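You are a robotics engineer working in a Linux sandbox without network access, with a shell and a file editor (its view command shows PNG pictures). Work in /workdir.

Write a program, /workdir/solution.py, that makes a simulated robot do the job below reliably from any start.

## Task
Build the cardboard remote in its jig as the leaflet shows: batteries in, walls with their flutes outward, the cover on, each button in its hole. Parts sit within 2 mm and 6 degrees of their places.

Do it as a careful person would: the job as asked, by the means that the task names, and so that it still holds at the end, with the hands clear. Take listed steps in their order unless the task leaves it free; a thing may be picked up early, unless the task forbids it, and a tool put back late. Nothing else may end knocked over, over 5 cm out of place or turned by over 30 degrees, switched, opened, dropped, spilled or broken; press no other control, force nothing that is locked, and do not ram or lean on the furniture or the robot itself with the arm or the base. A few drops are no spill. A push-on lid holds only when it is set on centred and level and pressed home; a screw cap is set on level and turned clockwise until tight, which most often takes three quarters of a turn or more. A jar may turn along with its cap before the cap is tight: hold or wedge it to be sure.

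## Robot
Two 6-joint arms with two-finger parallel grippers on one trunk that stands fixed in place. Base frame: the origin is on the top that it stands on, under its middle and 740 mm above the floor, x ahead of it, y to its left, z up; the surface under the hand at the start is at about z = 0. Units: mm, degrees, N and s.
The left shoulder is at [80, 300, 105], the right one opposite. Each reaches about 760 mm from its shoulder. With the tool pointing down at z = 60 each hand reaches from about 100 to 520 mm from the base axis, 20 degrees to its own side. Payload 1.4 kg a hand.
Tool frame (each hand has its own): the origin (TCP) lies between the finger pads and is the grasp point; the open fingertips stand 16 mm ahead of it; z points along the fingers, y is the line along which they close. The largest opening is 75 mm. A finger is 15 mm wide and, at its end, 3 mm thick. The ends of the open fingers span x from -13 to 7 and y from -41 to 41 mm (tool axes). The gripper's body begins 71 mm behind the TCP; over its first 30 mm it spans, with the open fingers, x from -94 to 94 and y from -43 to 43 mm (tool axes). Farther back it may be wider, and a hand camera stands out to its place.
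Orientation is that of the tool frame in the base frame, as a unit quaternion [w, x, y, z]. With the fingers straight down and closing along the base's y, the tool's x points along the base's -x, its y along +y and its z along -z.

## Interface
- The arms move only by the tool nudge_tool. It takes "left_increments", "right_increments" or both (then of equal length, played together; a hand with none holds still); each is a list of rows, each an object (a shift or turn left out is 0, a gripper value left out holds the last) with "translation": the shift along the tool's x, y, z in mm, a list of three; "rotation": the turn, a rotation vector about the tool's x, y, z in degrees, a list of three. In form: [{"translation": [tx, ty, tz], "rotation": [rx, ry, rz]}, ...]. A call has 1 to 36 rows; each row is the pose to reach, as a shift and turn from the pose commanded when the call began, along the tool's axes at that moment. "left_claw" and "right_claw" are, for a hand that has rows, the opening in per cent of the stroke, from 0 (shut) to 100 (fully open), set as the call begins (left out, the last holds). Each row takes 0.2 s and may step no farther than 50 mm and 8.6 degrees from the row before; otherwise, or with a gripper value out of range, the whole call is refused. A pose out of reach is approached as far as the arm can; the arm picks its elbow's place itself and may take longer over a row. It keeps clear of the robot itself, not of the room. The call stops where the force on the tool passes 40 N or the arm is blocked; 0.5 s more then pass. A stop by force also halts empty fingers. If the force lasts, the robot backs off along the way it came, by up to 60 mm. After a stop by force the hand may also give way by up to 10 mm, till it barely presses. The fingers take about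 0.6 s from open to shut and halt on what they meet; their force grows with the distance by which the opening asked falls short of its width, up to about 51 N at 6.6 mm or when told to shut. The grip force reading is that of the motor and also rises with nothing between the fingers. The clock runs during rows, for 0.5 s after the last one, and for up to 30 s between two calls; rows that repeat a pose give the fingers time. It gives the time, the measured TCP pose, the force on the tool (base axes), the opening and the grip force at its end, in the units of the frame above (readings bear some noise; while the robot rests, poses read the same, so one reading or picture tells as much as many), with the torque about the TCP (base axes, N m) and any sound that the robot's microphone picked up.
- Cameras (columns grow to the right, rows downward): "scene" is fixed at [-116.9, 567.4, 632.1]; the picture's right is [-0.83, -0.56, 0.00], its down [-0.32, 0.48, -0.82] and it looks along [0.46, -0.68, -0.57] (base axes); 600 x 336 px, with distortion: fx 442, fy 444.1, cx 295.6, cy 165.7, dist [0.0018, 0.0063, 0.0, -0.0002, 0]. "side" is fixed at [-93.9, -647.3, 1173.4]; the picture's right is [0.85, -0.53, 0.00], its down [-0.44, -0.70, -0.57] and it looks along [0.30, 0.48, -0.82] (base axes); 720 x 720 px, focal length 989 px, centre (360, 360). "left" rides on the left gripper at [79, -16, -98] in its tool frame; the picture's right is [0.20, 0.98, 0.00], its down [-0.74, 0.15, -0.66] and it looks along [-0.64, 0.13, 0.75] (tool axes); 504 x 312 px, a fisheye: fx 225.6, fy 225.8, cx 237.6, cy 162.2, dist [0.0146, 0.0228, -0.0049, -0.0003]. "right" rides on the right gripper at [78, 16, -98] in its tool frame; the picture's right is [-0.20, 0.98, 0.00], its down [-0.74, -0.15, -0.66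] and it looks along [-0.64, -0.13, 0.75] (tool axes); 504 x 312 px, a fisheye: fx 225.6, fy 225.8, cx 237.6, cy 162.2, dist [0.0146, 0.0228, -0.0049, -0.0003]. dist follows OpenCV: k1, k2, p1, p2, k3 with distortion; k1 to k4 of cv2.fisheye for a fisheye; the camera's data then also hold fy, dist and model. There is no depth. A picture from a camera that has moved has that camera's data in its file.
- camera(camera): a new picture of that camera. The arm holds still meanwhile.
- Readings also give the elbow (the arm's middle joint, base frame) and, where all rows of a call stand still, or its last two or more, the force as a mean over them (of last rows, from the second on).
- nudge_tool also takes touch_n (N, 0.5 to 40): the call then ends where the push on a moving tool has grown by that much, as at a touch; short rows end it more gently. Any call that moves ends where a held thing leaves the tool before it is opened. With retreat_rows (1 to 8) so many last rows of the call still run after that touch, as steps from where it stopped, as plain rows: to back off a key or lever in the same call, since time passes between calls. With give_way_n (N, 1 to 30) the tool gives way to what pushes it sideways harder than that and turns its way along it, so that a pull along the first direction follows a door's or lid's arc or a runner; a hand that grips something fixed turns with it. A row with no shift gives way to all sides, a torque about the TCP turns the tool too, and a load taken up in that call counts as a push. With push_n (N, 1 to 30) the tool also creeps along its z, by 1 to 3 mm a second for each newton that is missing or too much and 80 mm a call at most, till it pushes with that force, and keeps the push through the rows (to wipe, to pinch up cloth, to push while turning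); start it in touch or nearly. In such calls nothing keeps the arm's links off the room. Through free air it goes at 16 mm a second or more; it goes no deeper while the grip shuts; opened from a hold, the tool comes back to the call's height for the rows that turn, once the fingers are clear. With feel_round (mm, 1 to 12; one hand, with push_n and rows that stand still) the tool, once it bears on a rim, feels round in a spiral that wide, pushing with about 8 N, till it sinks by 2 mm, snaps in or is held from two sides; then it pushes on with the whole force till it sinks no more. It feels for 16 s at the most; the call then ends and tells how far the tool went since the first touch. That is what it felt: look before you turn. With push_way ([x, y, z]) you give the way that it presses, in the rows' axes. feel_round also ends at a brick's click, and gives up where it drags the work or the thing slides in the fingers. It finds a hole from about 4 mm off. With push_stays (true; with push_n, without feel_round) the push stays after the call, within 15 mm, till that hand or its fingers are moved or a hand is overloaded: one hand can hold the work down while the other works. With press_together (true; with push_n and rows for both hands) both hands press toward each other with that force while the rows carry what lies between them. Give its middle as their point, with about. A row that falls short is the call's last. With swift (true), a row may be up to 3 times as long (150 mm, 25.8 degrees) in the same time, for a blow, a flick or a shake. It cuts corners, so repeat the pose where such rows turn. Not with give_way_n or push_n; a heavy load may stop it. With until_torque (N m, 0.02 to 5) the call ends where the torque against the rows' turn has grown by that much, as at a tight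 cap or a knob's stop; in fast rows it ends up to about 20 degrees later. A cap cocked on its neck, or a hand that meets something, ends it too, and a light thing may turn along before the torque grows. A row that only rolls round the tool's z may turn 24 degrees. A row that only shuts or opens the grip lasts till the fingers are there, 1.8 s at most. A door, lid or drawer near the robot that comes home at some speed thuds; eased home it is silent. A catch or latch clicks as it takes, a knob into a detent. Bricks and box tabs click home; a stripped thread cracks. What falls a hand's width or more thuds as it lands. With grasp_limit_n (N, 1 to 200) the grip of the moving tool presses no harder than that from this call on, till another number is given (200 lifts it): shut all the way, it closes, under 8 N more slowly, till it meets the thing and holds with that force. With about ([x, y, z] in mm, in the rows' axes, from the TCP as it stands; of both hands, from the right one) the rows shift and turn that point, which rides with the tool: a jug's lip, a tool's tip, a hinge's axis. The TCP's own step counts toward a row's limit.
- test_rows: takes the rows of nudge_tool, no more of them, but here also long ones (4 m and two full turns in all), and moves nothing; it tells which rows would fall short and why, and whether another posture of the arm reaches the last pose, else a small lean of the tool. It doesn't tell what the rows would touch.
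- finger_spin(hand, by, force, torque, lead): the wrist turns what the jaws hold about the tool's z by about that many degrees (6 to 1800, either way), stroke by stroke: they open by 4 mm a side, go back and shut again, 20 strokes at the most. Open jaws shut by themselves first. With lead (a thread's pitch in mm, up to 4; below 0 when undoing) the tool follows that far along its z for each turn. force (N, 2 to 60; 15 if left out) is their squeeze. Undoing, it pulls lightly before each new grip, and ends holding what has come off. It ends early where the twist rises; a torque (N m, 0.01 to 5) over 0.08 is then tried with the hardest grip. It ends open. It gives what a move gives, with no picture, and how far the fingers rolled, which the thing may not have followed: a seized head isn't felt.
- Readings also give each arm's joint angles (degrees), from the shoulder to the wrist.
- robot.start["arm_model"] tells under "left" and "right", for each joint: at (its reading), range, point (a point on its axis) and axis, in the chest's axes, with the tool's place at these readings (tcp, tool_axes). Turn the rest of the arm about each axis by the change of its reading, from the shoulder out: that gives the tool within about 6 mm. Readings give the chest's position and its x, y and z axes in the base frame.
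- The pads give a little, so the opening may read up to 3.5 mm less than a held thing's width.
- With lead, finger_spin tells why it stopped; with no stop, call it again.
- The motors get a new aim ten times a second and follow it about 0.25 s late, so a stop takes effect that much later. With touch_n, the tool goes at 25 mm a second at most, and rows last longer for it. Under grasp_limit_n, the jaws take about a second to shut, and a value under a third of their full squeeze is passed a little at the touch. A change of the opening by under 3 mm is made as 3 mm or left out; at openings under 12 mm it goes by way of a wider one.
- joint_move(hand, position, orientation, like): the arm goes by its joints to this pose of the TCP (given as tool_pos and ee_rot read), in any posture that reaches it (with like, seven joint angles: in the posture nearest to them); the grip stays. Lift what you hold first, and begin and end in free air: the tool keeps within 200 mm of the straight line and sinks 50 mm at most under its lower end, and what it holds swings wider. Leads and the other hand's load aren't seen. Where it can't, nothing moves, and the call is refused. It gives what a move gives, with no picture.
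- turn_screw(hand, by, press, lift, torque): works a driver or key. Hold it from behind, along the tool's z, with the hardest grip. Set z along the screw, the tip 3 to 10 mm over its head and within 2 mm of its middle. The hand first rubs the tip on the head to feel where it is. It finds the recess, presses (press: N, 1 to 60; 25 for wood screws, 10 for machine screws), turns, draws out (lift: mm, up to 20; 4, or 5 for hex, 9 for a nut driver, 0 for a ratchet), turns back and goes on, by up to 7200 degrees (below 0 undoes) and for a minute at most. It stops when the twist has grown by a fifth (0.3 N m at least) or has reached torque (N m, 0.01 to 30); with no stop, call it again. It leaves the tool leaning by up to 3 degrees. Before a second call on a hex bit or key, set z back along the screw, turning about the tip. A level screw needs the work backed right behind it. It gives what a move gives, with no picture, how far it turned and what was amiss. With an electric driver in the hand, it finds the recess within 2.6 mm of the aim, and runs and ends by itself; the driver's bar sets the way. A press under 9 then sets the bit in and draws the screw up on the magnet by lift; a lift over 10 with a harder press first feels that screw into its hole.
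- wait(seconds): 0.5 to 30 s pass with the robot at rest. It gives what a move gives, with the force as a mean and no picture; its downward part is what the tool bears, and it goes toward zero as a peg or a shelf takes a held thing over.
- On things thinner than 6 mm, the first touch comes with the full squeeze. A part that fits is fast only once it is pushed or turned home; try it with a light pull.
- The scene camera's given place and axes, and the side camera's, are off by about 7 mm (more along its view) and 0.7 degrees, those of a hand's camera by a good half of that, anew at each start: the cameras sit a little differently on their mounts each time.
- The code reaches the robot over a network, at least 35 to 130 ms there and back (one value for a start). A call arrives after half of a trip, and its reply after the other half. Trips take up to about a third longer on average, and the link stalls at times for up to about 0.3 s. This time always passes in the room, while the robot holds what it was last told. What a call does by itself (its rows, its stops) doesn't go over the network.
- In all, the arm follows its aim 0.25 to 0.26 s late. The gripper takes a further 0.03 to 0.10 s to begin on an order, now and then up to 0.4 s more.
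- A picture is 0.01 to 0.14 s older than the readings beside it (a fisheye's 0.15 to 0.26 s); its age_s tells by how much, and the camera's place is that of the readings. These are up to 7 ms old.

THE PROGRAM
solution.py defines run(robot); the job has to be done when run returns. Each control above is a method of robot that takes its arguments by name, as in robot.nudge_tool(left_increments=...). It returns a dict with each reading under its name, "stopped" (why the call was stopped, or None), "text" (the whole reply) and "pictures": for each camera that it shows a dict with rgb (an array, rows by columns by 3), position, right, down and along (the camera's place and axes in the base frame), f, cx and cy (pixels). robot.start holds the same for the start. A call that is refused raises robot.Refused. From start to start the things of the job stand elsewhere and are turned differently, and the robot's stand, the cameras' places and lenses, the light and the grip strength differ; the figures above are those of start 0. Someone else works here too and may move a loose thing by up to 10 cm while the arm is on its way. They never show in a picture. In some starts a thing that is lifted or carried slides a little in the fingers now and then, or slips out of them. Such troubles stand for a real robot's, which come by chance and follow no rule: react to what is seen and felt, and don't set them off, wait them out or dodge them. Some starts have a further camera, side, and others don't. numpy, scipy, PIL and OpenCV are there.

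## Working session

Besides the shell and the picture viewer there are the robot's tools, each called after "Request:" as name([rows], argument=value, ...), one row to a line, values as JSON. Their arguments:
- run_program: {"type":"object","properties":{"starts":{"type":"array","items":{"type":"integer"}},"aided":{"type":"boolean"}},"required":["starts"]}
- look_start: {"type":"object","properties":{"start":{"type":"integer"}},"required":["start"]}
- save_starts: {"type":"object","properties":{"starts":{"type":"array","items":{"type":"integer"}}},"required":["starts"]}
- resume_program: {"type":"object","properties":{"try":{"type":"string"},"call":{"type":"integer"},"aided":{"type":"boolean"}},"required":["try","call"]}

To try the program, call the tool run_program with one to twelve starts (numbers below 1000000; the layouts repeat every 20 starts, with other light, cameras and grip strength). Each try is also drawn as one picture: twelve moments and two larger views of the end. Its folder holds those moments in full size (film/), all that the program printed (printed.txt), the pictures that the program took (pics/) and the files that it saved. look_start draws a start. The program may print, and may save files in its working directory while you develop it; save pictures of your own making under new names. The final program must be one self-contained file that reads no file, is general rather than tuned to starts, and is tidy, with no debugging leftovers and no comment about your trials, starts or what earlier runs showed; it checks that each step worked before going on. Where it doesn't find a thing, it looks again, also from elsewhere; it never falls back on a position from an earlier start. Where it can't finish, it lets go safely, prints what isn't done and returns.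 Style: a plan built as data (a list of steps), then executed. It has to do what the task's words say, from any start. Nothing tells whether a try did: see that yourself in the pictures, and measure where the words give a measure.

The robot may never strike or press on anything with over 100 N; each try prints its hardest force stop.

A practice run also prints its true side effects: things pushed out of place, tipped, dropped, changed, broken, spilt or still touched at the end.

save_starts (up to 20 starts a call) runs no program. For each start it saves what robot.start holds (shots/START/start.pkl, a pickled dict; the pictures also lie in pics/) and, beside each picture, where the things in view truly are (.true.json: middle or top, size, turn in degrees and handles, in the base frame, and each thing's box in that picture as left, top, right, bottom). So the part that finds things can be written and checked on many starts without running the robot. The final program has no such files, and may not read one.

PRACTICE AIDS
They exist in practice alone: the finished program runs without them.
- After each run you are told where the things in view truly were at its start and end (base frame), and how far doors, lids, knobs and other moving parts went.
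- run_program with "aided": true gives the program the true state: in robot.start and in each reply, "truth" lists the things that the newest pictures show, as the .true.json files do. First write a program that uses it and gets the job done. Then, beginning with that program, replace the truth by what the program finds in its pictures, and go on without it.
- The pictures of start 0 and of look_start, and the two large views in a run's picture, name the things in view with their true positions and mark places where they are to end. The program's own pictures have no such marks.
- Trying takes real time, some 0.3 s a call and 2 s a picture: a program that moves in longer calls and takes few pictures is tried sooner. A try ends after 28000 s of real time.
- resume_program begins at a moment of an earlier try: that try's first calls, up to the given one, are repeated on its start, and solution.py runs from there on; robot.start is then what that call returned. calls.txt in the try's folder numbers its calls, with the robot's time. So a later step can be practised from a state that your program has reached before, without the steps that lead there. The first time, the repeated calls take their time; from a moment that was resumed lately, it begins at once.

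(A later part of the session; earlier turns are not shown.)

View /workdir/tmp/a.png

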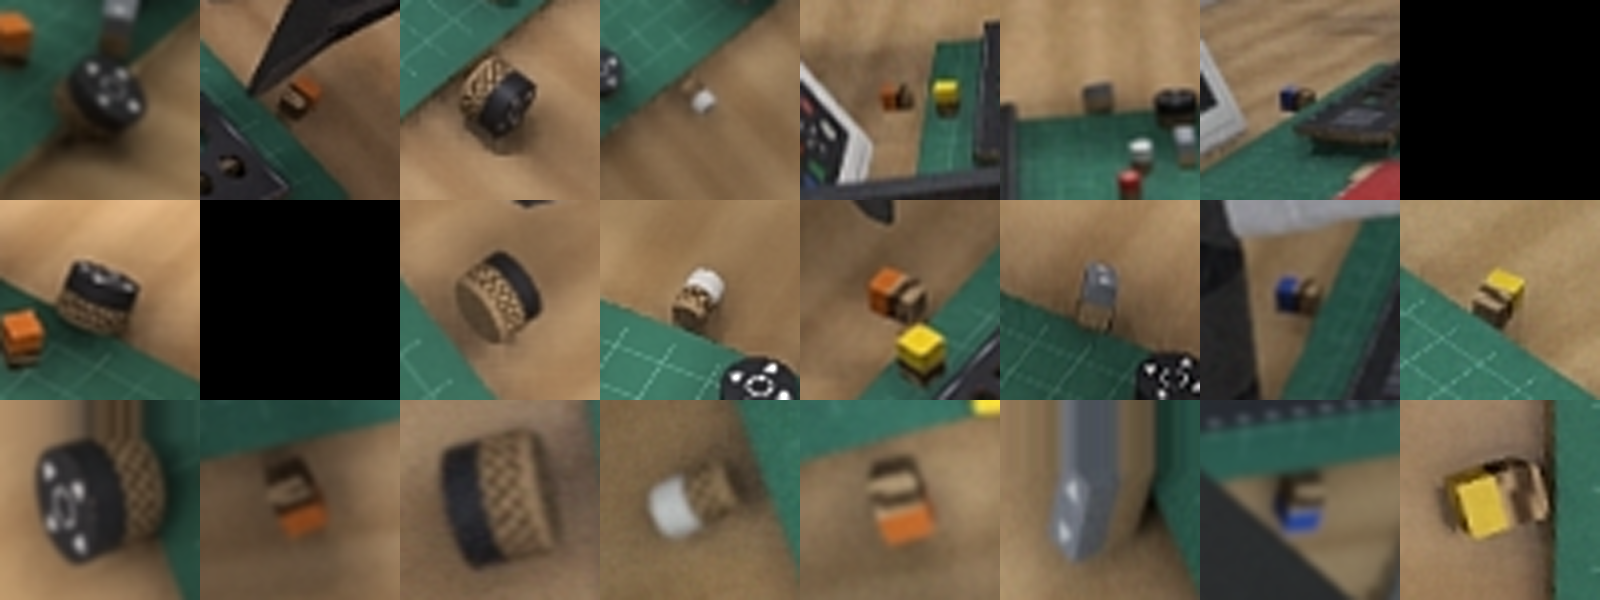

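```bash
cd /workdir; mkdir -p exp; cat > exp/base.py <<'E'
import numpy as np, pickle, time
from scipy.spatial.transform import Rotation as Rot
def quatR(q): return Rot.from_quat([q[1],q[2],q[3],q[0]]).as_matrix()
def Rz(d): return Rot.from_euler('z',d,degrees=True).as_matrix()
def Ry(d): return Rot.from_euler('y',d,degrees=True).as_matrix()
DOWN=np.diag([-1.,1,-1])
def ori(yaw,tilt=0): return Rz(yaw)@Ry(-tilt)@DOWN
class Bot:
    def __init__(s,robot):
        s.r=robot; s.last=robot.start; s.log=[('start',{},robot.start)]
        s.cmd={h:(np.array(robot.start[h+'_tool_pos']),DOWN.copy()) for h in('left','right')}
    def call(s,name,**k):
        r=getattr(s.r,name)(**k); s.log.append((name,dict(k,cmd=dict(s.cmd)),r))
        if 'left_tool_pos' in r: s.last=r
        return r
    def rows(s,h,poses):
        p0,R0=s.cmd[h]
        return [dict(translation=(R0.T@(p-p0)).tolist(),rotation=Rot.from_matrix(R0.T@R).as_rotvec(degrees=True).tolist()) for p,R in poses]
    def play(s,h,poses,**k):
        rows=s.rows(h,poses); s.cmd[h]=poses[-1]
        return s.call('nudge_tool',**{h+'_increments':rows},**k)
    def go(s,h,p,R,step=25,hold=1,**k):
        p0,R0=s.cmd[h]; p=np.array(p,float); rv=Rot.from_matrix(R0.T@R).as_rotvec()
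        n=int(max(1,np.ceil(np.linalg.norm(p-p0)/step),np.ceil(np.degrees(np.linalg.norm(rv))/7)))
        poses=[(p0+(p-p0)*i/n,R0@Rot.from_rotvec(rv*i/n).as_matrix()) for i in range(1,n+1)]
        r=s.play(h,poses+[poses[-1]]*hold,**k)
        print(h,'cmd',p.round(1),'err',(np.array(r[h+'_tool_pos'])-p).round(1),Rot.from_matrix(quatR(r[h+'_ee_rot'])@R.T).as_rotvec(degrees=True).round(1),'F',r[h+'_ft_force'],r[h+'_joint angles'],r['stopped'],r['t'])
        return r
    def save(s): pickle.dump(s.log,open('log.pkl','wb'))
E
cat exp/base.py > solution.py; cat >> solution.py <<'E'
def run(robot):
    b=Bot(robot)
    try:
        print([x for x in dir(robot) if not x.startswith('_')])
        r=b.go('left',[380,280,110],ori(0)); print(r['text'], r.keys(), r['pictures'].keys())
        r=b.call('camera',camera='left'); print(r['text'], r.keys())
        r=b.call('test_rows',left_increments=[dict(translation=[-200,0,0])]); print(r['text'], r.keys())
        r=b.call('test_rows',left_increments=[dict(translation=[0,0,0])]); print(r['text'], r.keys())
        for h,p,yaw,tilt in [('left',[380,280,70],0,0),('left',[300,320,70],0,0),('left',[300,310,70],-90,0),('left',[300,215,60],-90,0),('left',[310,215,60],0,0),
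              ('left',[394,130,55],0,0),('left',[394,120,55],-90,0),('left',[394,50,60],-90,0),('left',[394,50,60],0,0),('left',[380,50,110],-30,0),('left',[350,300,120],0,0),
              ('right',[394,-30,65],90,0),('right',[394,-30,65],0,0),('right',[454,-130,65],0,0),('right',[454,-240,65],0,0),('right',[454,-260,65],90,0),('right',[454,-170,65],90,0),('right',[380,-190,60],0,0),('right',[454,-190,60],0,25)]:
            b.go(h,p,ori(yaw,tilt)); b.call('camera',camera=h)
    finally:
        b.save()
E
```

```text
(no output)
```

Request:
run_program(starts=[2], aided=true)

```text
start 2: the program ran to its end; ended at 48 s after 42 calls; force stops 0; side effects: none; picture: runs/003_start2/film.png
truly, at the start (base frame, mm): long wall middle [449.0, 280.0, 21.0], turned 90.0 degrees; long wall middle [384.0, 280.0, 21.0], turned -90.0 degrees; short wall middle [304.0, 295.0, 21.0], turned 0.0 degrees; short wall middle [304.0, 355.0, 21.0], turned 180.0 degrees; battery middle [324.0, 215.0, 16.0], turned -138.0 degrees; battery middle [276.0, 215.0, 16.0], turned -138.0 degrees; keypad cover middle [454.0, -190.0, 20.0], turned -90.0 degrees; round button middle [335.0, 108.0, 18.0], turned -85.0 degrees; round button middle [350.0, -206.0, 18.0], turned 68.0 degrees; arrow button middle [384.0, -155.0, 18.0], turned -140.0 degrees; square button middle [518.0, -185.0, 18.0], turned 122.0 degrees; square button middle [325.0, 146.0, 18.0], turned -82.0 degrees; square button middle [393.0, -235.0, 18.0], turned 32.0 degrees; square button middle [321.0, -45.0, 18.0], turned 61.0 degrees; bar button middle [359.0, -298.0, 18.0], turned 10.0 degrees; bar button middle [330.0, 53.0, 18.0], turned 52.0 degrees
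truly, at the end (base frame, mm): long wall middle [449.0, 280.0, 21.0], turned 90.0 degrees; long wall middle [384.0, 280.0, 21.0], turned -90.0 degrees; short wall middle [304.0, 295.0, 21.0], turned 0.0 degrees; short wall middle [304.0, 355.0, 21.0], turned 180.0 degrees; battery middle [324.0, 215.0, 16.0], turned -138.0 degrees; battery middle [276.0, 215.0, 16.0], turned -138.0 degrees; keypad cover middle [454.0, -190.0, 20.0], turned -90.0 degrees; round button middle [335.0, 108.0, 18.0], turned -85.0 degrees; round button middle [350.0, -206.0, 18.0], turned 68.0 degrees; arrow button middle [384.0, -155.0, 18.0], turned -140.0 degrees; square button middle [518.0, -185.0, 18.0], turned 122.0 degrees; square button middle [325.0, 146.0, 18.0], turned -82.0 degrees; square button middle [393.0, -235.0, 18.0], turned 32.0 degrees; square button middle [321.0, -45.0, 18.0], turned 61.0 degrees; bar button middle [359.0, -298.0, 18.0], turned 10.0 degrees; bar button middle [330.0, 53.0, 18.0], turned 52.0 degrees
1.4, 0.4] [2.7, 21.7, 0.0, 91.2, 67.7, 89.6, 2.7] None 2.5
left cmd [300. 320.  70.] err [ 0.3 -2.3  0.6] [-0.3  1.   0.3] F [4.1, -0.7, 1.2] [-3.8, 5.1, 0.0, 111.9, 64.0, 89.7, -3.4] None 4.2
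left cmd [300. 310.  70.] err [0.4 0.7 0.6] [-0.3  0.6  0.9] F [2.9, 1.4, 0.3] [7.6, -4.2, 0.0, 121.1, 63.8, 89.6, -81.5] None 7.6
left cmd [300. 215.  60.] err [-3.1  1.6  0.8] [-0.3  1.  -0. ] F [-2.3, 2.2, -0.9] [27.8, 2.0, 0.0, 117.3, 61.5, 89.3, -62.2] None 9.2
left cmd [310. 215.  60.] err [-1.9 -1.2  1.5] [-0.5  0.5 -0.6] F [-3.1, 0.6, -1.4] [16.2, 9.2, 0.0, 109.3, 61.8, 89.4, 15.6] None 12.6
left cmd [394. 130.  55.] err [-0.2  0.8  2.8] [-0.8  0.1 -0.1] F [-7.3, 2.8, -2.4] [23.8, 32.6, 0.0, 77.8, 69.4, 89.3, 23.7] None 14.4
left cmd [394. 120.  55.] err [ 0.7  0.4 -2.7] [-0.1  1.2  0.8] F [3.8, -2.7, 0.2] [33.3, 31.3, 0.0, 81.1, 68.5, 89.2, -55.8] None 17.8
left cmd [394.  50.  60.] err [0.7 0.9 4.8] [-1.1  0.2  0.2] F [-1.4, 0.3, 0.0] [40.9, 40.2, 0.0, 63.8, 75.5, 89.1, -49.1] None 19.2
left cmd [394.  50.  60.] err [-0.3 -1.3 -3.3] [-0.1  1.1 -0.3] F [9.1, -7.7, 1.5] [33.4, 44.6, 0.0, 58.4, 77.8, 89.3, 33.0] None 22.7
left cmd [380.  50. 110.] err [ 3.2  0.4 -8.7] [-0.6  0.5  3.7] F [3.2, -1.6, 0.1] [36.3, 44.2, 0.0, 48.8, 87.1, 89.3, 9.9] None 24.3
left cmd [350. 300. 120.] err [-10.1  -1.7  -7. ] [-0.1  0.7  2.7] F [2.9, -0.7, 2.3] [-0.2, 11.9, 0.0, 94.2, 74.5, 89.8, 2.7] None 27.3
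right cmd [394. -30.  65.] err [-0.7 -1.2  4.1] [ 0.6  0.5 -0.9] F [-5.0, -5.8, -2.4] [42.8, 44.7, 0.0, 55.3, 80.0, 89.2, -46.3] None 30.7
right cmd [394. -30.  65.] err [-2.6  1.9 -3.4] [0.  1.6 0.6] F [8.3, 5.8, 2.0] [35.6, 48.5, 0.0, 50.5, 82.3, 89.1, 35.0] None 34.1
right cmd [ 454. -130.   65.] err [-2.5  2.   3.7] [0.6 0.5 0. ] F [-7.5, -1.8, -2.3] [21.3, 48.9, 0.0, 48.2, 83.2, 89.2, 21.3] None 36.0
right cmd [ 454. -240.   65.] err [-2.1  2.1 -5.4] [ 0.3  1.8 -0.1] F [6.3, 1.0, 1.4] [7.9, 41.6, 0.0, 63.2, 77.0, 89.4, 7.9] None 37.8
right cmd [ 454. -260.   65.] err [-0.9 -1.2 -4.4] [ 0.2  1.8 -0.5] F [8.4, 0.8, 1.4] [11.7, 31.7, 0.0, 78.6, 71.4, 89.5, -77.8] None 41.2
right cmd [ 454. -170.   65.] err [-1.5 -2.4  1.5] [0.4 0.6 0.2] F [-8.6, -4.9, -3.0] [23.4, 36.7, 0.0, 69.2, 74.5, 89.4, -66.7] None 42.8
right cmd [ 380. -190.   60.] err [-1.2  1.4 -1. ] [0.2 1.5 0.7] F [5.1, 1.8, 1.1] [16.9, 26.3, 0.0, 87.4, 67.7, 89.3, 16.1] None 46.2
right cmd [ 454. -190.   60.] err [-1.4  3.1 -2.8] [0.6 1.8 0.4] F [5.2, 3.0, 0.5] [16.8, 19.9, 0.0, 97.0, 40.6, 95.9, 15.4] None 47.9
```

```bash
cd /workdir; ls runs/003_start2 runs/003_start2/pics | head -40; head -50 runs/003_start2/printed.txt | cut -c1-900; head -8 runs/003_start2/calls.txt | cut -c1-300
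cat > tmp/sheet.py <<'E'
import sys,glob,cv2,numpy as np
def sheet(ims,cols,s=1,labels=None):
    ims=[cv2.resize(i,None,fx=s,fy=s,interpolation=cv2.INTER_CUBIC if s>1 else cv2.INTER_AREA) for i in ims]
    H=max(i.shape[0] for i in ims); W=max(i.shape[1] for i in ims)
    out=np.zeros((H*((len(ims)+cols-1)//cols),W*cols,3),np.uint8)
    for k,i in enumerate(ims):
        y,x=k//cols*H,k%cols*W
        out[y:y+i.shape[0],x:x+i.shape[1]]=i
        if labels: cv2.putText(out,str(labels[k]),(x+4,y+14),0,.5,(0,255,255),1)
    return out
if __name__=='__main__':
    fs=sys.argv[3:]
    cv2.imwrite('/workdir/tmp/a.png',sheet([cv2.imread(f) for f in fs],int(sys.argv[1]),float(sys.argv[2]),[f.split('/')[-1] for f in fs]))
E
python3 tmp/sheet.py 2 1.8 $(ls runs/003_start2/pics/*left.png | tail -n +3 | head -6)
```

```text
runs/003_start2:
calls.txt
film
film.png
log.pkl
pics
printed.txt
solution.py

runs/003_start2/pics:
000_left.json
000_left.png
000_right.json
000_right.png
000_scene.json
000_scene.png
000_side.json
000_side.png
002_left.json
002_left.png
006_left.json
006_left.png
008_left.json
008_left.png
011_left.json
011_left.png
013_left.json
013_left.png
016_left.json
016_left.png
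018_left.json
018_left.png
021_left.json
021_left.png
023_left.json
023_left.png
025_left.json
025_left.png
028_left.json
028_left.png
['Refused', 'start']
left cmd [380. 280. 110.] err [ 1.1  1.5 -1.5] [-0.3  1.   0. ] F [4.6, 1.0, 1.6] [2.7, 21.7, 0.0, 82.6, 76.7, 89.6, 2.7] None 1.2
t: 1.2
left_tool_pos: [381.1, 281.5, 108.5]
left_ee_rot: [-0.009, 0.0, 1.0, -0.003]
left_ft_force: [4.6, 1.0, 1.6]
left_wrist_torque: [0.0, 0.09, -0.01]
left_gripper_width: 75.0
left_grip_force: 0.1
left_joint angles: [2.7, 21.7, 0.0, 82.6, 76.7, 89.6, 2.7]
left_elbow: [177.0, 294.0, 350.1]
right_tool_pos: [396.4, -295.0, 124.5]
right_ee_rot: [-0.009, -0.001, 1.0, 0.003]
right_ft_force: [-0.6, -0.3, 0.2]
right_wrist_torque: [-0.02, -0.02, 0.0]
right_gripper_width: 75.0
right_grip_force: 0.1
right_joint angles: [0.6, 25.4, 0.0, 73.7, 81.9, 89.6, 0.5]
right_elbow: [193.2, -299.1, 343.0]
left joints allow a turn about the tool's z of: [120.0, -120.0]
chest position: [0.0, 0.1, 105.0]
chest axes: [[1.0, 0.0, 0.0], [0.0, 1.0, 0.0], [0.0, 0.0, 1.0]] dict_keys(['stopped', 'text', 't', 'left_tool_pos', 'left_ee_rot', 'left_ft_force', 'left_wrist_torque', 'left_gripper_width', 'left_grip_force', 'left_joint angles', 'left_elbow', 'right_tool_pos', 'right_ee_rot', 'right_ft_force', 'right_wrist_torque', 'right_gripper_width', 'right_grip_force', 'right_joint angles', 'right_elbow', "left joints allow a turn about the tool's z of", 'chest position', 'chest axes', 'truth', 'pictures']) dict_keys([])
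taken dict_keys(['stopped', 'text', 'taken', 'truth', 'pictures'])
left hand would fall short: row 1 (row 1: joint 4 at its end (1 is at the shoulder); short by 120.0 mm and 0.0 degrees; no clear posture reaches the last pose from here; it does with the tool turned by [0.0, -30.0, 0.0] degrees about the base axes) dict_keys(['stopped', 'text', 'left hand would fall short', 'truth', 'pictures'])
every row is in reach dict_keys(['stopped', 'text', 'every row is in reach', 'truth', 'pictures'])
left cmd [380. 280.  70.] err [-0.1  1.4  0.7] [-0.5  0.6  0. ] F [3.7, 1.4, 0.4] [2.7, 21.7, 0.0, 91.2, 67.7, 89.6, 2.7] None 2.5
left cmd [300. 320.  70.] err [ 0.3 -2.3  0.6] [-0.3  1.   0.3] F [4.1, -0.7, 1.2] [-3.8, 5.1, 0.0, 111.9, 64.0, 89.7, -3.4] None 4.2
left cmd [300. 310.  70.] err [0.4 0.7 0.6] [-0.3  0.6  0.9] F [2.9, 1.4, 0.3] [7.6, -4.2, 0.0, 121.1, 63.8, 89.6, -81.5] None 7.6
left cmd [300. 215.  60.] err [-3.1  1.6  0.8] [-0.3  1.  -0. ] F [-2.3, 2.2, -0.9] [27.8, 2.0, 0.0, 117.3, 61.5, 89.3, -62.2] None 9.2
left cmd [310. 215.  60.] err [-1.9 -1.2  1.5] [-0.5  0.5 -0.6] F [-3.1, 0.6, -1.4] [16.2, 9.2, 0.0, 109.3, 61.8, 89.4, 15.6] None 12.6
left cmd [394. 130.  55.] err [-0.2  0.8  2.8] [-0.8  0.1 -0.1] F [-7.3, 2.8, -2.4] [23.8, 32.6, 0.0, 77.8, 69.4, 89.3, 23.7] None 14.4
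left cmd [394. 120.  55.] err [ 0.7  0.4 -2.7] [-0.1  1.2  0.8] F [3.8, -2.7, 0.2] [33.3, 31.3, 0.0, 81.1, 68.5, 89.2, -55.8] None 17.8
left cmd [394.  50.  60.] err [0.7 0.9 4.8] [-1.1  0.2  0.2] F [-1.4, 0.3, 0.0] [40.9, 40.2, 0.0, 63.8, 75.5, 89.1, -49.1] None 19.2
left cmd [394.  50.  60.] err [-0.3 -1.3 -3.3] [-0.1  1.1 -0.3] F [9.1, -7.7, 1.5] [33.4, 44.6, 0.0, 58.4, 77.8, 89.3, 33.0] None 22.7
left cmd [380.  50. 110.] err [ 3.2  0.4 -8.7] [-0.6  0.5  3.7] F [3.2, -1.6, 0.1] [36.3, 44.2, 0.0, 48.8, 87.1, 89.3, 9.9] None 24.3
left cmd [350. 300. 120.] err [-10.1  -1.7  -7. ] [-0.1  0.7  2.7] F [2.9, -0.7, 2.3] [-0.2, 11.9, 0.0, 94.2, 74.5, 89.8, 2.7] None 27.3
right cmd [394. -30.  65.] err [-0.7 -1.2  4.1] [ 0.6  0.5 -0.9] F [-5.0, -5.8, -2.4] [42.8, 44.7, 0.0, 55.3, 80.0, 89.2, -46.3] None 30.7
right cmd [394. -30.  65.] err [-2.6  1.9 -3.4] [0.  1.6 0.6] F [8.3, 5.8, 2.0] [35.6, 48.5, 0.0, 50.5, 82.3, 89.1, 35.0] None 34.1
right cmd [ 454. -130.   65.] err [-2.5  2.   3.7] [0.6 0.5 0. ] F [-7.5, -1.8, -2.3] [21.3, 48.9, 0.0, 48.2, 83.2, 89.2, 21.3] None 36.0
right cmd [ 454. -240.   65.] err [-2.1  2.1 -5.4] [ 0.3  1.8 -0.1] F [6.3, 1.0, 1.4] [7.9, 41.6, 0.0, 63.2, 77.0, 89.4, 7.9] None 37.8
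right cmd [ 454. -260.   65.] err [-0.9 -1.2 -4.4] [ 0.2  1.8 -0.5] F [8.4, 0.8, 1.4] [11.7, 31.7, 0.0, 78.6, 71.4, 89.5, -77.8] None 41.2
right cmd [ 454. -170.   65.] err [-1.5 -2.4  1.5] [0.4 0.6 0.2] F [-8.6, -4.9, -3.0] [23.4, 36.7, 0.0, 69.2, 74.5, 89.4, -66.7] None 42.8
right cmd [ 380. -190.   60.] err [-1.2  1.4 -1. ] [0.2 1.5 0.7] F [5.1, 1.8, 1.1] [16.9, 26.3, 0.0, 87.4, 67.7, 89.3, 16.1] None 46.2
right cmd [ 454. -190.   60.] err [-1.4  3.1 -2.8] [0.6 1.8 0.4] F [5.2, 3.0, 0.5] [16.8, 19.9, 0.0, 97.0, 40.6, 95.9, 15.4] None 47.9
1 1.2 s nudge_tool
2 1.2 s camera
3 1.3 s test_rows
4 1.4 s test_rows
5 2.5 s nudge_tool
6 2.6 s camera
7 4.2 s nudge_tool
8 4.2 s camera
```

View /workdir/tmp/a.png

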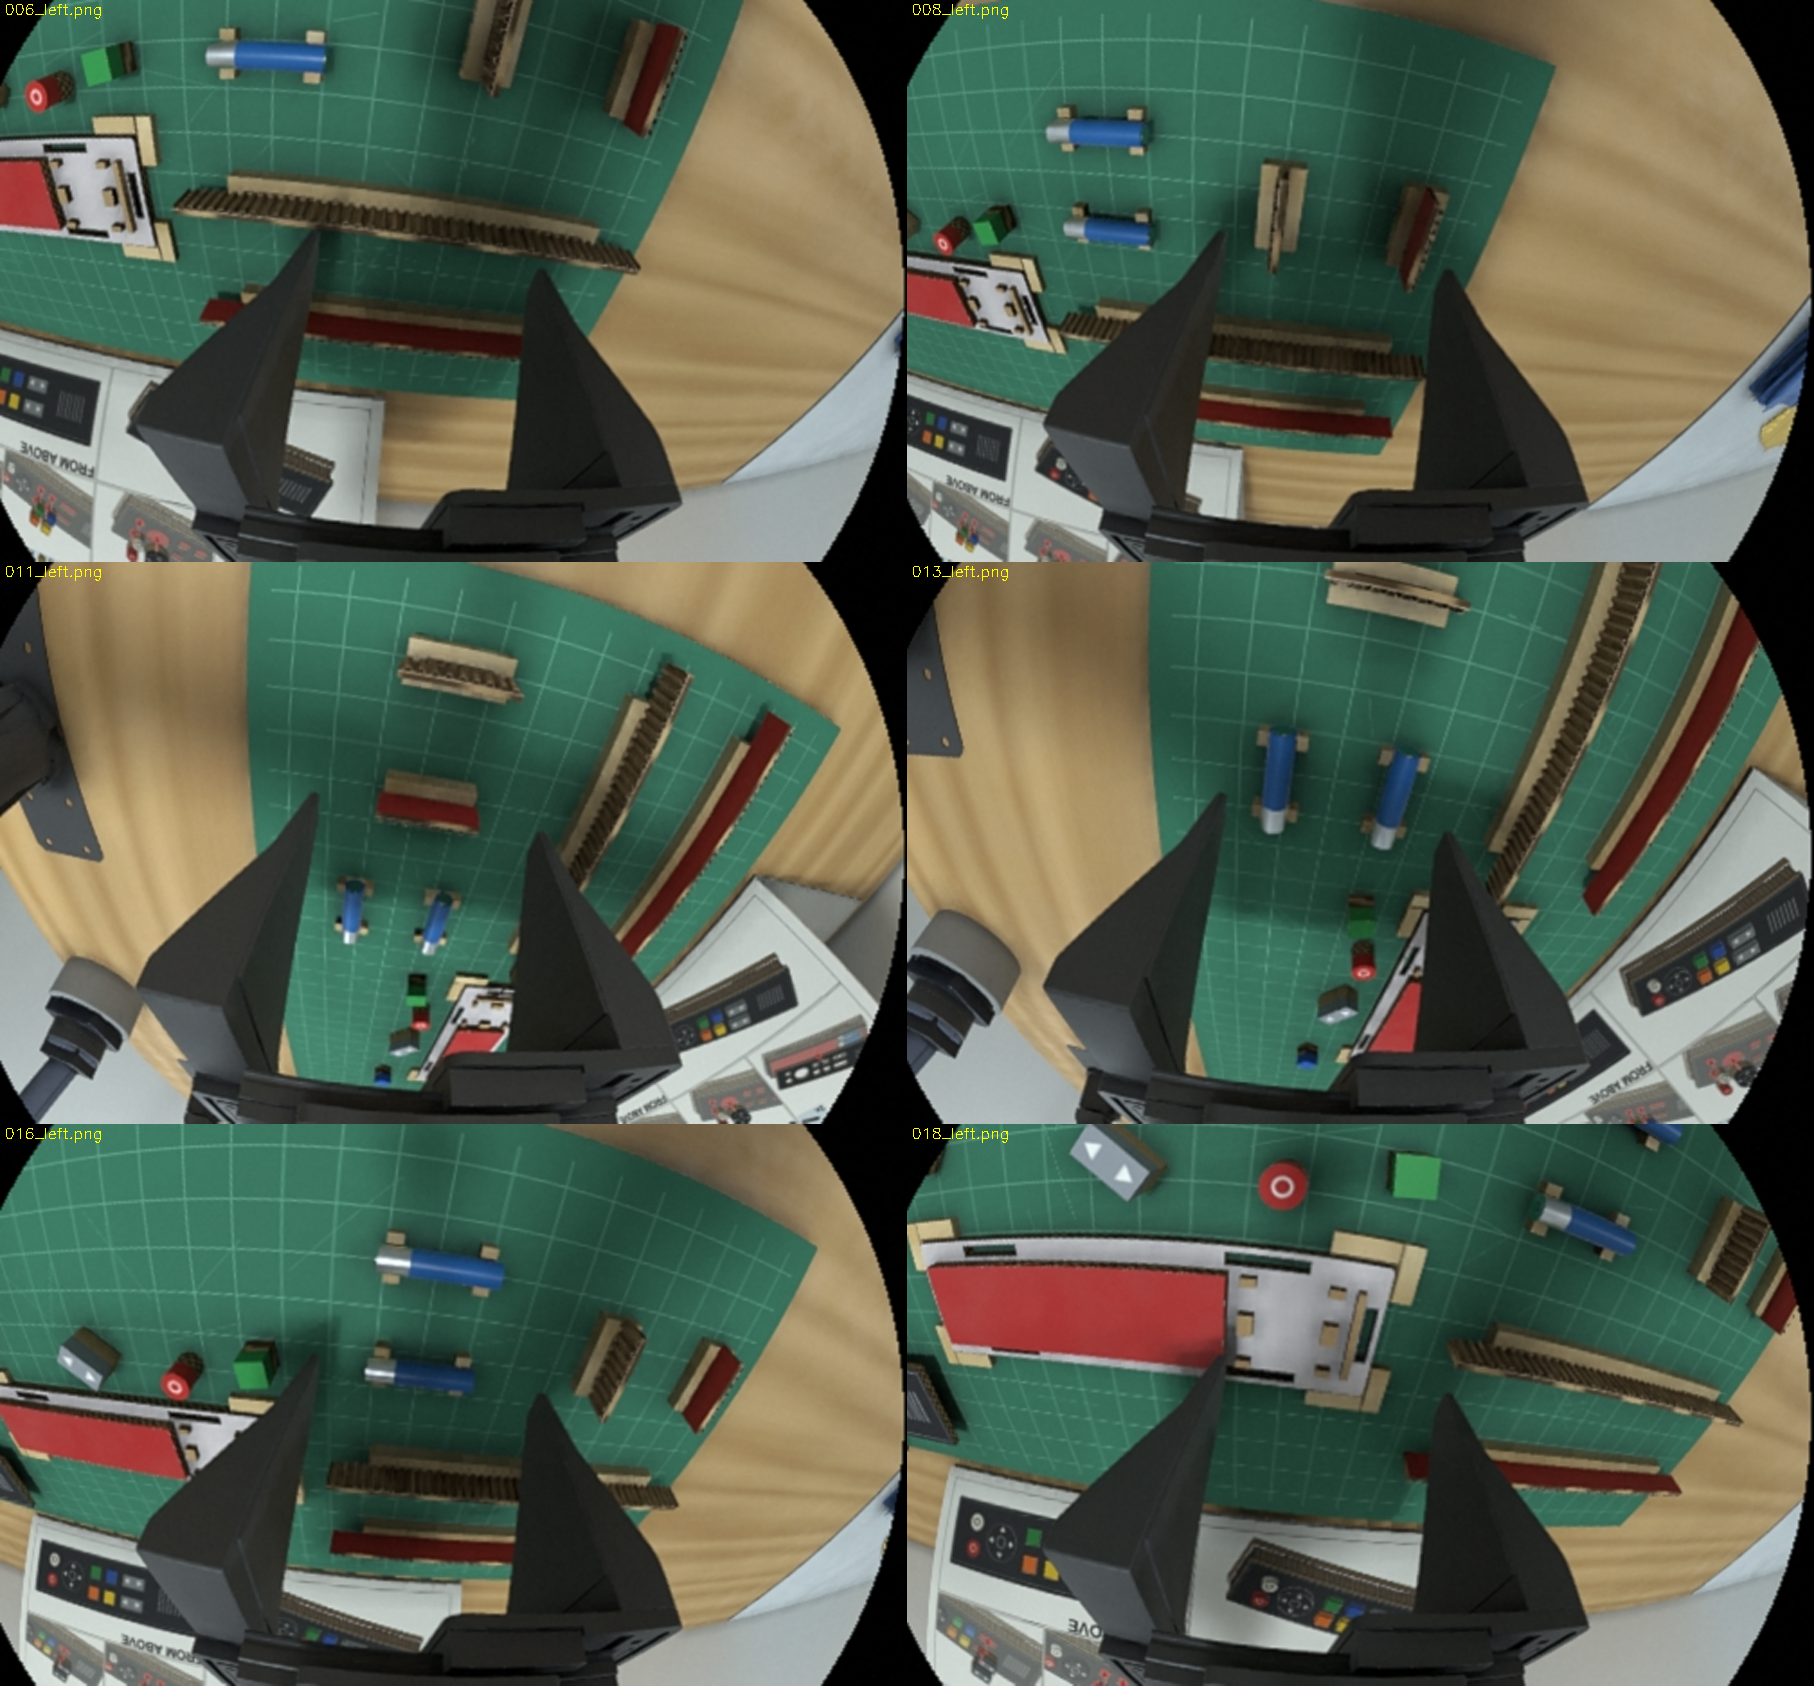

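```bash
cd /workdir; cat > exp/vis.py <<'E'
import numpy as np, cv2, pickle
from scipy.spatial.transform import Rotation as Rot
from scipy import ndimage as ndi
MAT_Z=8.
class Cam:
    def __init__(s,pic):
        s.rgb=pic['rgb']; s.f=np.array([pic['f'],pic.get('fy',pic['f'])]); s.c=np.array([pic['cx'],pic['cy']],float)
        s.model=pic.get('model'); s.k=np.array(pic.get('dist',np.zeros(5)))
        R=np.array([pic['right'],pic['down'],pic['along']]).T
        s.R=Rot.from_matrix(R).as_matrix(); s.p=np.array(pic['position'],float); s.R0=s.R.copy(); s.p0=s.p.copy()
    def pc(s,Q):
        if s.model=='fisheye':
            r=np.hypot(Q[...,0],Q[...,1])+1e-12; t=np.arctan2(r,Q[...,2]); t2=t*t; k=s.k
            d=t*(1+t2*(k[0]+t2*(k[1]+t2*(k[2]+t2*k[3]))))
            return Q[...,:2]*(d/r)[...,None]*s.f+s.c
        x=Q[...,:2]/Q[...,2:]; r2=(x*x).sum(-1,keepdims=True)
        return x*(1+s.k[0]*r2+s.k[1]*r2*r2)*s.f+s.c
    def proj(s,P): return s.pc((np.asarray(P,float)-s.p)@s.R)
    def rays(s,uv):
        x=(np.asarray(uv,float)-s.c)/s.f; d=np.hypot(x[...,0],x[...,1])+1e-12; k=s.k
        if s.model=='fisheye':
            t=d.copy()
            for _ in range(8):
                t2=t*t; t=d/(1+t2*(k[0]+t2*(k[1]+t2*(k[2]+t2*k[3]))))
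        else: t=np.arctan(d)
        return np.concatenate([x*(np.sin(t)/d)[...,None],np.cos(t)[...,None]],-1)
    def hit(s,uv,z,ax=2):
        d=s.rays(uv)@s.R.T
        return s.p+d*((z-s.p[ax])/d[...,ax])[...,None]
    def ortho(s,x0,x1,y0,y1,z,res):
        X,Y=np.meshgrid(np.arange(x1,x0,-res),np.arange(y1,y0,-res),indexing='ij')
        uv=s.proj(np.stack([X,Y,X*0+z],-1)).astype(np.float32)
        return cv2.remap(s.rgb,uv[...,0],uv[...,1],cv2.INTER_CUBIC)
def ridges(rgb):
    f=rgb.astype(np.float32)
    b=cv2.GaussianBlur(f,(0,0),1.0)
    r,g,bl=b[...,0],b[...,1],b[...,2]
    green=(g>r*1.3)&(g>bl*0.98)&(bl>r*0.95)&(g>20)
    green=cv2.erode(green.astype(np.uint8),np.ones((5,5),np.uint8))>0
    L=np.log(f.sum(2)+30)
    sg=1.1
    D=lambda a,b_: ndi.gaussian_filter(L,sg,order=(b_,a),truncate=5)
    gx,gy,xx,xy,yy=D(1,0),D(0,1),D(2,0),D(1,1),D(0,2)
    a=cv2.GaussianBlur((xx-yy)*green*np.maximum(-(xx+yy),0),(0,0),2.0); c=cv2.GaussianBlur(2*xy*green*np.maximum(-(xx+yy),0),(0,0),2.0)
    th=0.5*np.arctan2(-c,-a); nx,ny=np.cos(th),np.sin(th)
    cur=xx*nx*nx+2*xy*nx*ny+yy*ny*ny
    t=-(gx*nx+gy*ny)/np.minimum(cur,-1e-6)
    ok=green&(cur<-0.012)&(np.abs(t)<0.55)&(np.abs(xx+yy-cur)<-0.5*cur)
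    v,u=np.nonzero(ok)
    n=np.stack([nx[ok],ny[ok]],1)
    return np.stack([u,v],1)+n*t[ok][:,None],n,-cur[ok]
def gridpose(cam,pitch=(20,20),origin=(0,0),verbose=False):
    pitch=np.array(pitch,float); origin=np.array(origin,float)
    uv,n,w=ridges(cam.rgb)
    d=cam.rays(uv); d2=cam.rays(uv+np.stack([-n[:,1],n[:,0]],1)*.5)
    N=np.cross(d,d2); N/=np.linalg.norm(N,axis=1)[:,None]
    R=cam.R.copy(); p=cam.p.copy()
    k=(d@R.T)[:,2]<-0.45; d,N,w,uv,n=d[k],N[k],w[k],uv[k],n[k]
    for sc in (.12,.08,.05,.04,.03,.03):
        W=N@R.T; ax=(np.abs(W[:,1])<np.abs(W[:,0])).astype(int); E=np.eye(3)[ax]
        r=(W*E).sum(1); J=np.cross(W,E); wt=np.minimum(w,.04)/(1+(r/sc)**2)**2
        R=Rot.from_rotvec(-np.linalg.solve((J.T*wt)@J,(J.T*wt)@r)).as_matrix()@R
    k=np.abs(r)<.12; d,w,ax,uv,n=d[k],w[k],1-ax[k],uv[k],n[k]
    i=np.arange(len(d))
    W=d@R.T; q=W[i,ax]/-W[:,2]
    hs=p[2]-MAT_Z+np.arange(-30,30,.5); wt=np.minimum(w,.04)*W[:,2]**4
    S=[(wt[ax==a]*np.exp(2j*np.pi*hs[:,None]*q[ax==a]/pitch[a])).sum(1) for a in (0,1)]
    j=np.argmax(abs(S[0])+abs(S[1])); p[2]=hs[j]+MAT_Z
    coh=(abs(S[0][j])+abs(S[1][j]))/wt.sum()
    for a in (0,1):
        v=origin[a]-np.angle(S[a][j])/2/np.pi*pitch[a]
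        p[a]+=(v-p[a]+pitch[a]/2)%pitch[a]-pitch[a]/2
    for sc in (2,1.5,1,.7,.5,.4,.4,.4):
        W=d@R.T; h=p[2]-MAT_Z; x=p[ax]+h*W[i,ax]/-W[:,2]
        line=np.round((x-origin[ax])/pitch[ax])*pitch[ax]+origin[ax]
        M=np.zeros_like(W); M[i,ax]=h; M[:,2]=line-p[ax]; nr=np.linalg.norm(M,axis=1); 
        r=(M*W).sum(1)/nr*cam.f[0]
        Jp=np.zeros_like(W); Jp[i,ax]=-W[:,2]; Jp[:,2]=W[i,ax]
        J=np.hstack([Jp,np.cross(W,M)])/nr[:,None]*cam.f[0]
        wt=np.minimum(w,.04)/.04/(1+(r/sc)**2)**2
        H=(J.T*wt)@J
        x=-np.linalg.solve(H,(J.T*wt)@r); p+=x[:3]; R=Rot.from_rotvec(x[3:]).as_matrix()@R
    inl=np.abs(r)<.7
    cam.R,cam.p=R,p
    cam.fit=dict(n=len(r),inl=inl.sum(),rms=np.sqrt(np.mean(r[inl]**2)),coh=coh,uv=uv,r=r,ax=ax,line=line,w=w,nrm=n)
    return cam
def loadpics(run):
    log=pickle.load(open(run+'/log.pkl','rb')); out=[]; last=None
    for name,k,r in log:
        if 'left_tool_pos' in r: last=r
        for c,p in r['pictures'].items():
            if c in('left','right'):
                cam=Cam(p); cam.hand=c; cam.read=last; out.append(cam)
    return out
E
cat > tmp/t1.py <<'E'
import sys; sys.path.insert(0,'exp'); from vis import *
s=pickle.load(open('shots/5/start.pkl','rb'))
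c=Cam(s['pictures']['side'])
cv2.imwrite('tmp/a.png',c.ortho(150,500,-400,400,8,.5)[...,::-1])
E
python3 tmp/t1.py
```

```text
(no output)
```

View /workdir/tmp/a.png

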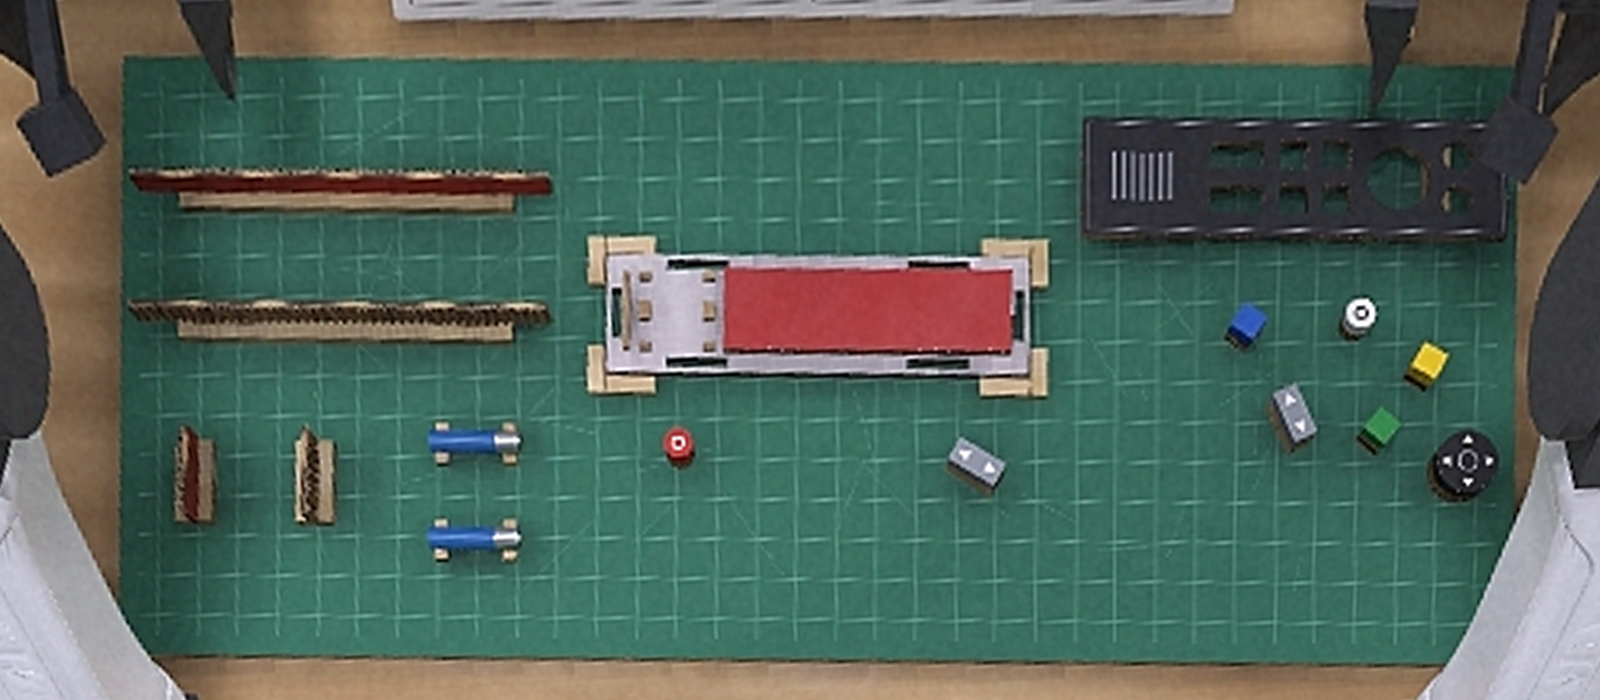

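```bash
cd /workdir; cat > tmp/t2.py <<'E'
import sys,time; sys.path.insert(0,'exp'); sys.path.insert(0,'tmp'); from vis import *; from sheet import sheet
np.set_printoptions(precision=2,suppress=True,linewidth=200)
cams=loadpics('runs/003_start2')
for i,c in enumerate(cams):
    t=time.time(); gridpose(c,origin=(394,60)); f=c.fit
    print(i,c.hand,c.p0,c.p-c.p0,Rot.from_matrix(c.R@c.R0.T).as_rotvec(degrees=True),f['n'],f['inl'],round(f['rms'],2),round(f['coh'],2),round(time.time()-t,2))
pickle.dump(cams,open('tmp/cams3.pkl','wb'))
E
python3 tmp/t2.py
```

```text
0 right [ 318.8 -280.6  224. ] [-5.86 20.71 -2.4 ] [ 0.44 -0.99  0.13] 1689 1626 0.25 0.89 0.04
1 left [318.1 280.4 225.9] [-6.26 24.62 -2.68] [ 1.18  0.54 -1.92] 2220 2142 0.24 0.74 0.03
2 left [303.9 266.  208. ] [-6.69 25.56 -3.34] [ 1.39  0.46 -1.71] 2470 1986 0.3 0.71 0.03
3 left [302.1 266.1 169.2] [-6.63  6.04 -2.88] [ 1.22  0.52 -1.73] 2511 2395 0.21 0.78 0.03
4 left [223.3 302.  170.2] [-7.1   4.53 -3.29] [ 1.05  0.47 -1.98] 2725 2638 0.21 0.86 0.03
5 left [283.9 389.4 168.2] [-1.71  6.24 -1.8 ] [ 1.08  0.1  -1.47] 2421 2333 0.23 0.95 0.03
6 left [281.9 296.1 158.5] [-0.92  6.4  -1.18] [ 1.49 -0.35 -1.69] 2784 2696 0.22 0.94 0.03
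7 left [229.8 199.5 160.1] [-6.85  5.82 -4.19] [ 1.52  0.01 -2.06] 3610 3457 0.19 0.85 0.04
8 left [314.9 116.1 156. ] [-6.69 -5.51 -8.79] [ 6.43 -0.35 -1.41] 3367 879 0.34 0.67 0.03
9 left [378.8 199.7 150.2] [-0.55  6.24 -1.87] [ 1.66 -0.33 -1.6 ] 3163 3089 0.18 0.96 0.03
10 left [378.  131.2 161.2] [-0.03  6.19 -1.99] [ 1.72 -0.63 -1.67] 2863 2811 0.2 0.95 0.03
11 left [316.5  33.7 156.6] [-6.71  4.57 -7.81] [ 2.15 -0.02 -2.4 ] 3449 3240 0.27 0.81 0.03
12 left [305.8  72.  199.5] [ -3.6  -13.02  -5.05] [ 1.91 -0.44 -1.62] 3873 3763 0.21 0.87 0.04
13 left [262.9 278.6 211.9] [-6.99  4.87 -3.12] [ 1.21  0.54 -1.93] 2643 2516 0.25 0.97 0.03
14 right [ 375.8 -111.9  166.3] [-2.23  5.45 -4.52] [ 1.13 -1.   -0.08] 2744 2658 0.18 0.96 0.03
15 right [314.4 -13.6 161.7] [ -8.   -16.32  -3.22] [ 0.32 -0.74  0.29] 3701 2985 0.26 0.76 0.04
16 right [ 373.1 -113.9  167.2] [-7.33  2.42 -2.26] [ 0.55 -0.89  0.22] 2687 2594 0.19 0.93 0.04
17 right [ 375.4 -223.3  160.1] [-6.62  1.73 -2.75] [ 0.47 -0.89  0.2 ] 1845 1799 0.18 0.99 0.03
18 right [ 438.3 -340.7  158.7] [-2.63  3.89 -3.35] [ 0.96 -1.54 -0.25] 1764 1623 0.21 0.92 0.03
19 right [ 436.5 -252.3  164.1] [-2.57  2.98 -3.48] [ 1.14 -1.44  0.06] 2460 2315 0.2 0.95 0.03
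20 right [ 301.7 -174.5  159. ] [-8.02  2.15 -2.54] [ 0.41 -1.19  0.29] 3168 3014 0.19 0.94 0.03
21 right [ 340.8 -173.1  116.7] [-7.69  2.42 -1.46] [ 0.39 -0.93  0.39] 1531 1499 0.16 0.99 0.02
```

```bash
cd /workdir; cat > tmp/t3.py <<'E'
import sys,time; sys.path.insert(0,'exp'); sys.path.insert(0,'tmp'); from vis import *; from sheet import sheet
cams=pickle.load(open('tmp/cams3.pkl','rb'))
def ortho(c,x0,x1,y0,y1,z,res,J=(384,50),tick=10):
    im=c.ortho(x0+J[0],x1+J[0],y0+J[1],y1+J[1],z,res)[...,::-1].copy()
    for y in range(int(np.ceil(y0/tick))*tick,y1,tick):
        u=int(round((y1-y)/res)); cv2.line(im,(u,0),(u,8),(0,255,255)); cv2.putText(im,str(y),(u-10,20),0,.35,(0,255,255))
        for x in range(int(np.ceil(x0/tick))*tick,x1,tick): cv2.circle(im,(u,int(round((x1-x)/res))),1,(255,255,0),-1)
    for x in range(int(np.ceil(x0/tick))*tick,x1,tick):
        v=int(round((x1-x)/res)); cv2.line(im,(0,v),(8,v),(0,255,255)); cv2.putText(im,str(x),(10,v+4),0,.35,(0,255,255))
    return im
if __name__=='__main__':
    cv2.imwrite('tmp/a.png',np.vstack([ortho(cams[10],-45,45,-125,125,12,1/6),ortho(cams[14],-45,45,-125,125,12,1/6),ortho(cams[19],25,115,-365,-115,24,1/6)]))
E
python3 tmp/t3.py
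```

```text
(no output)
```

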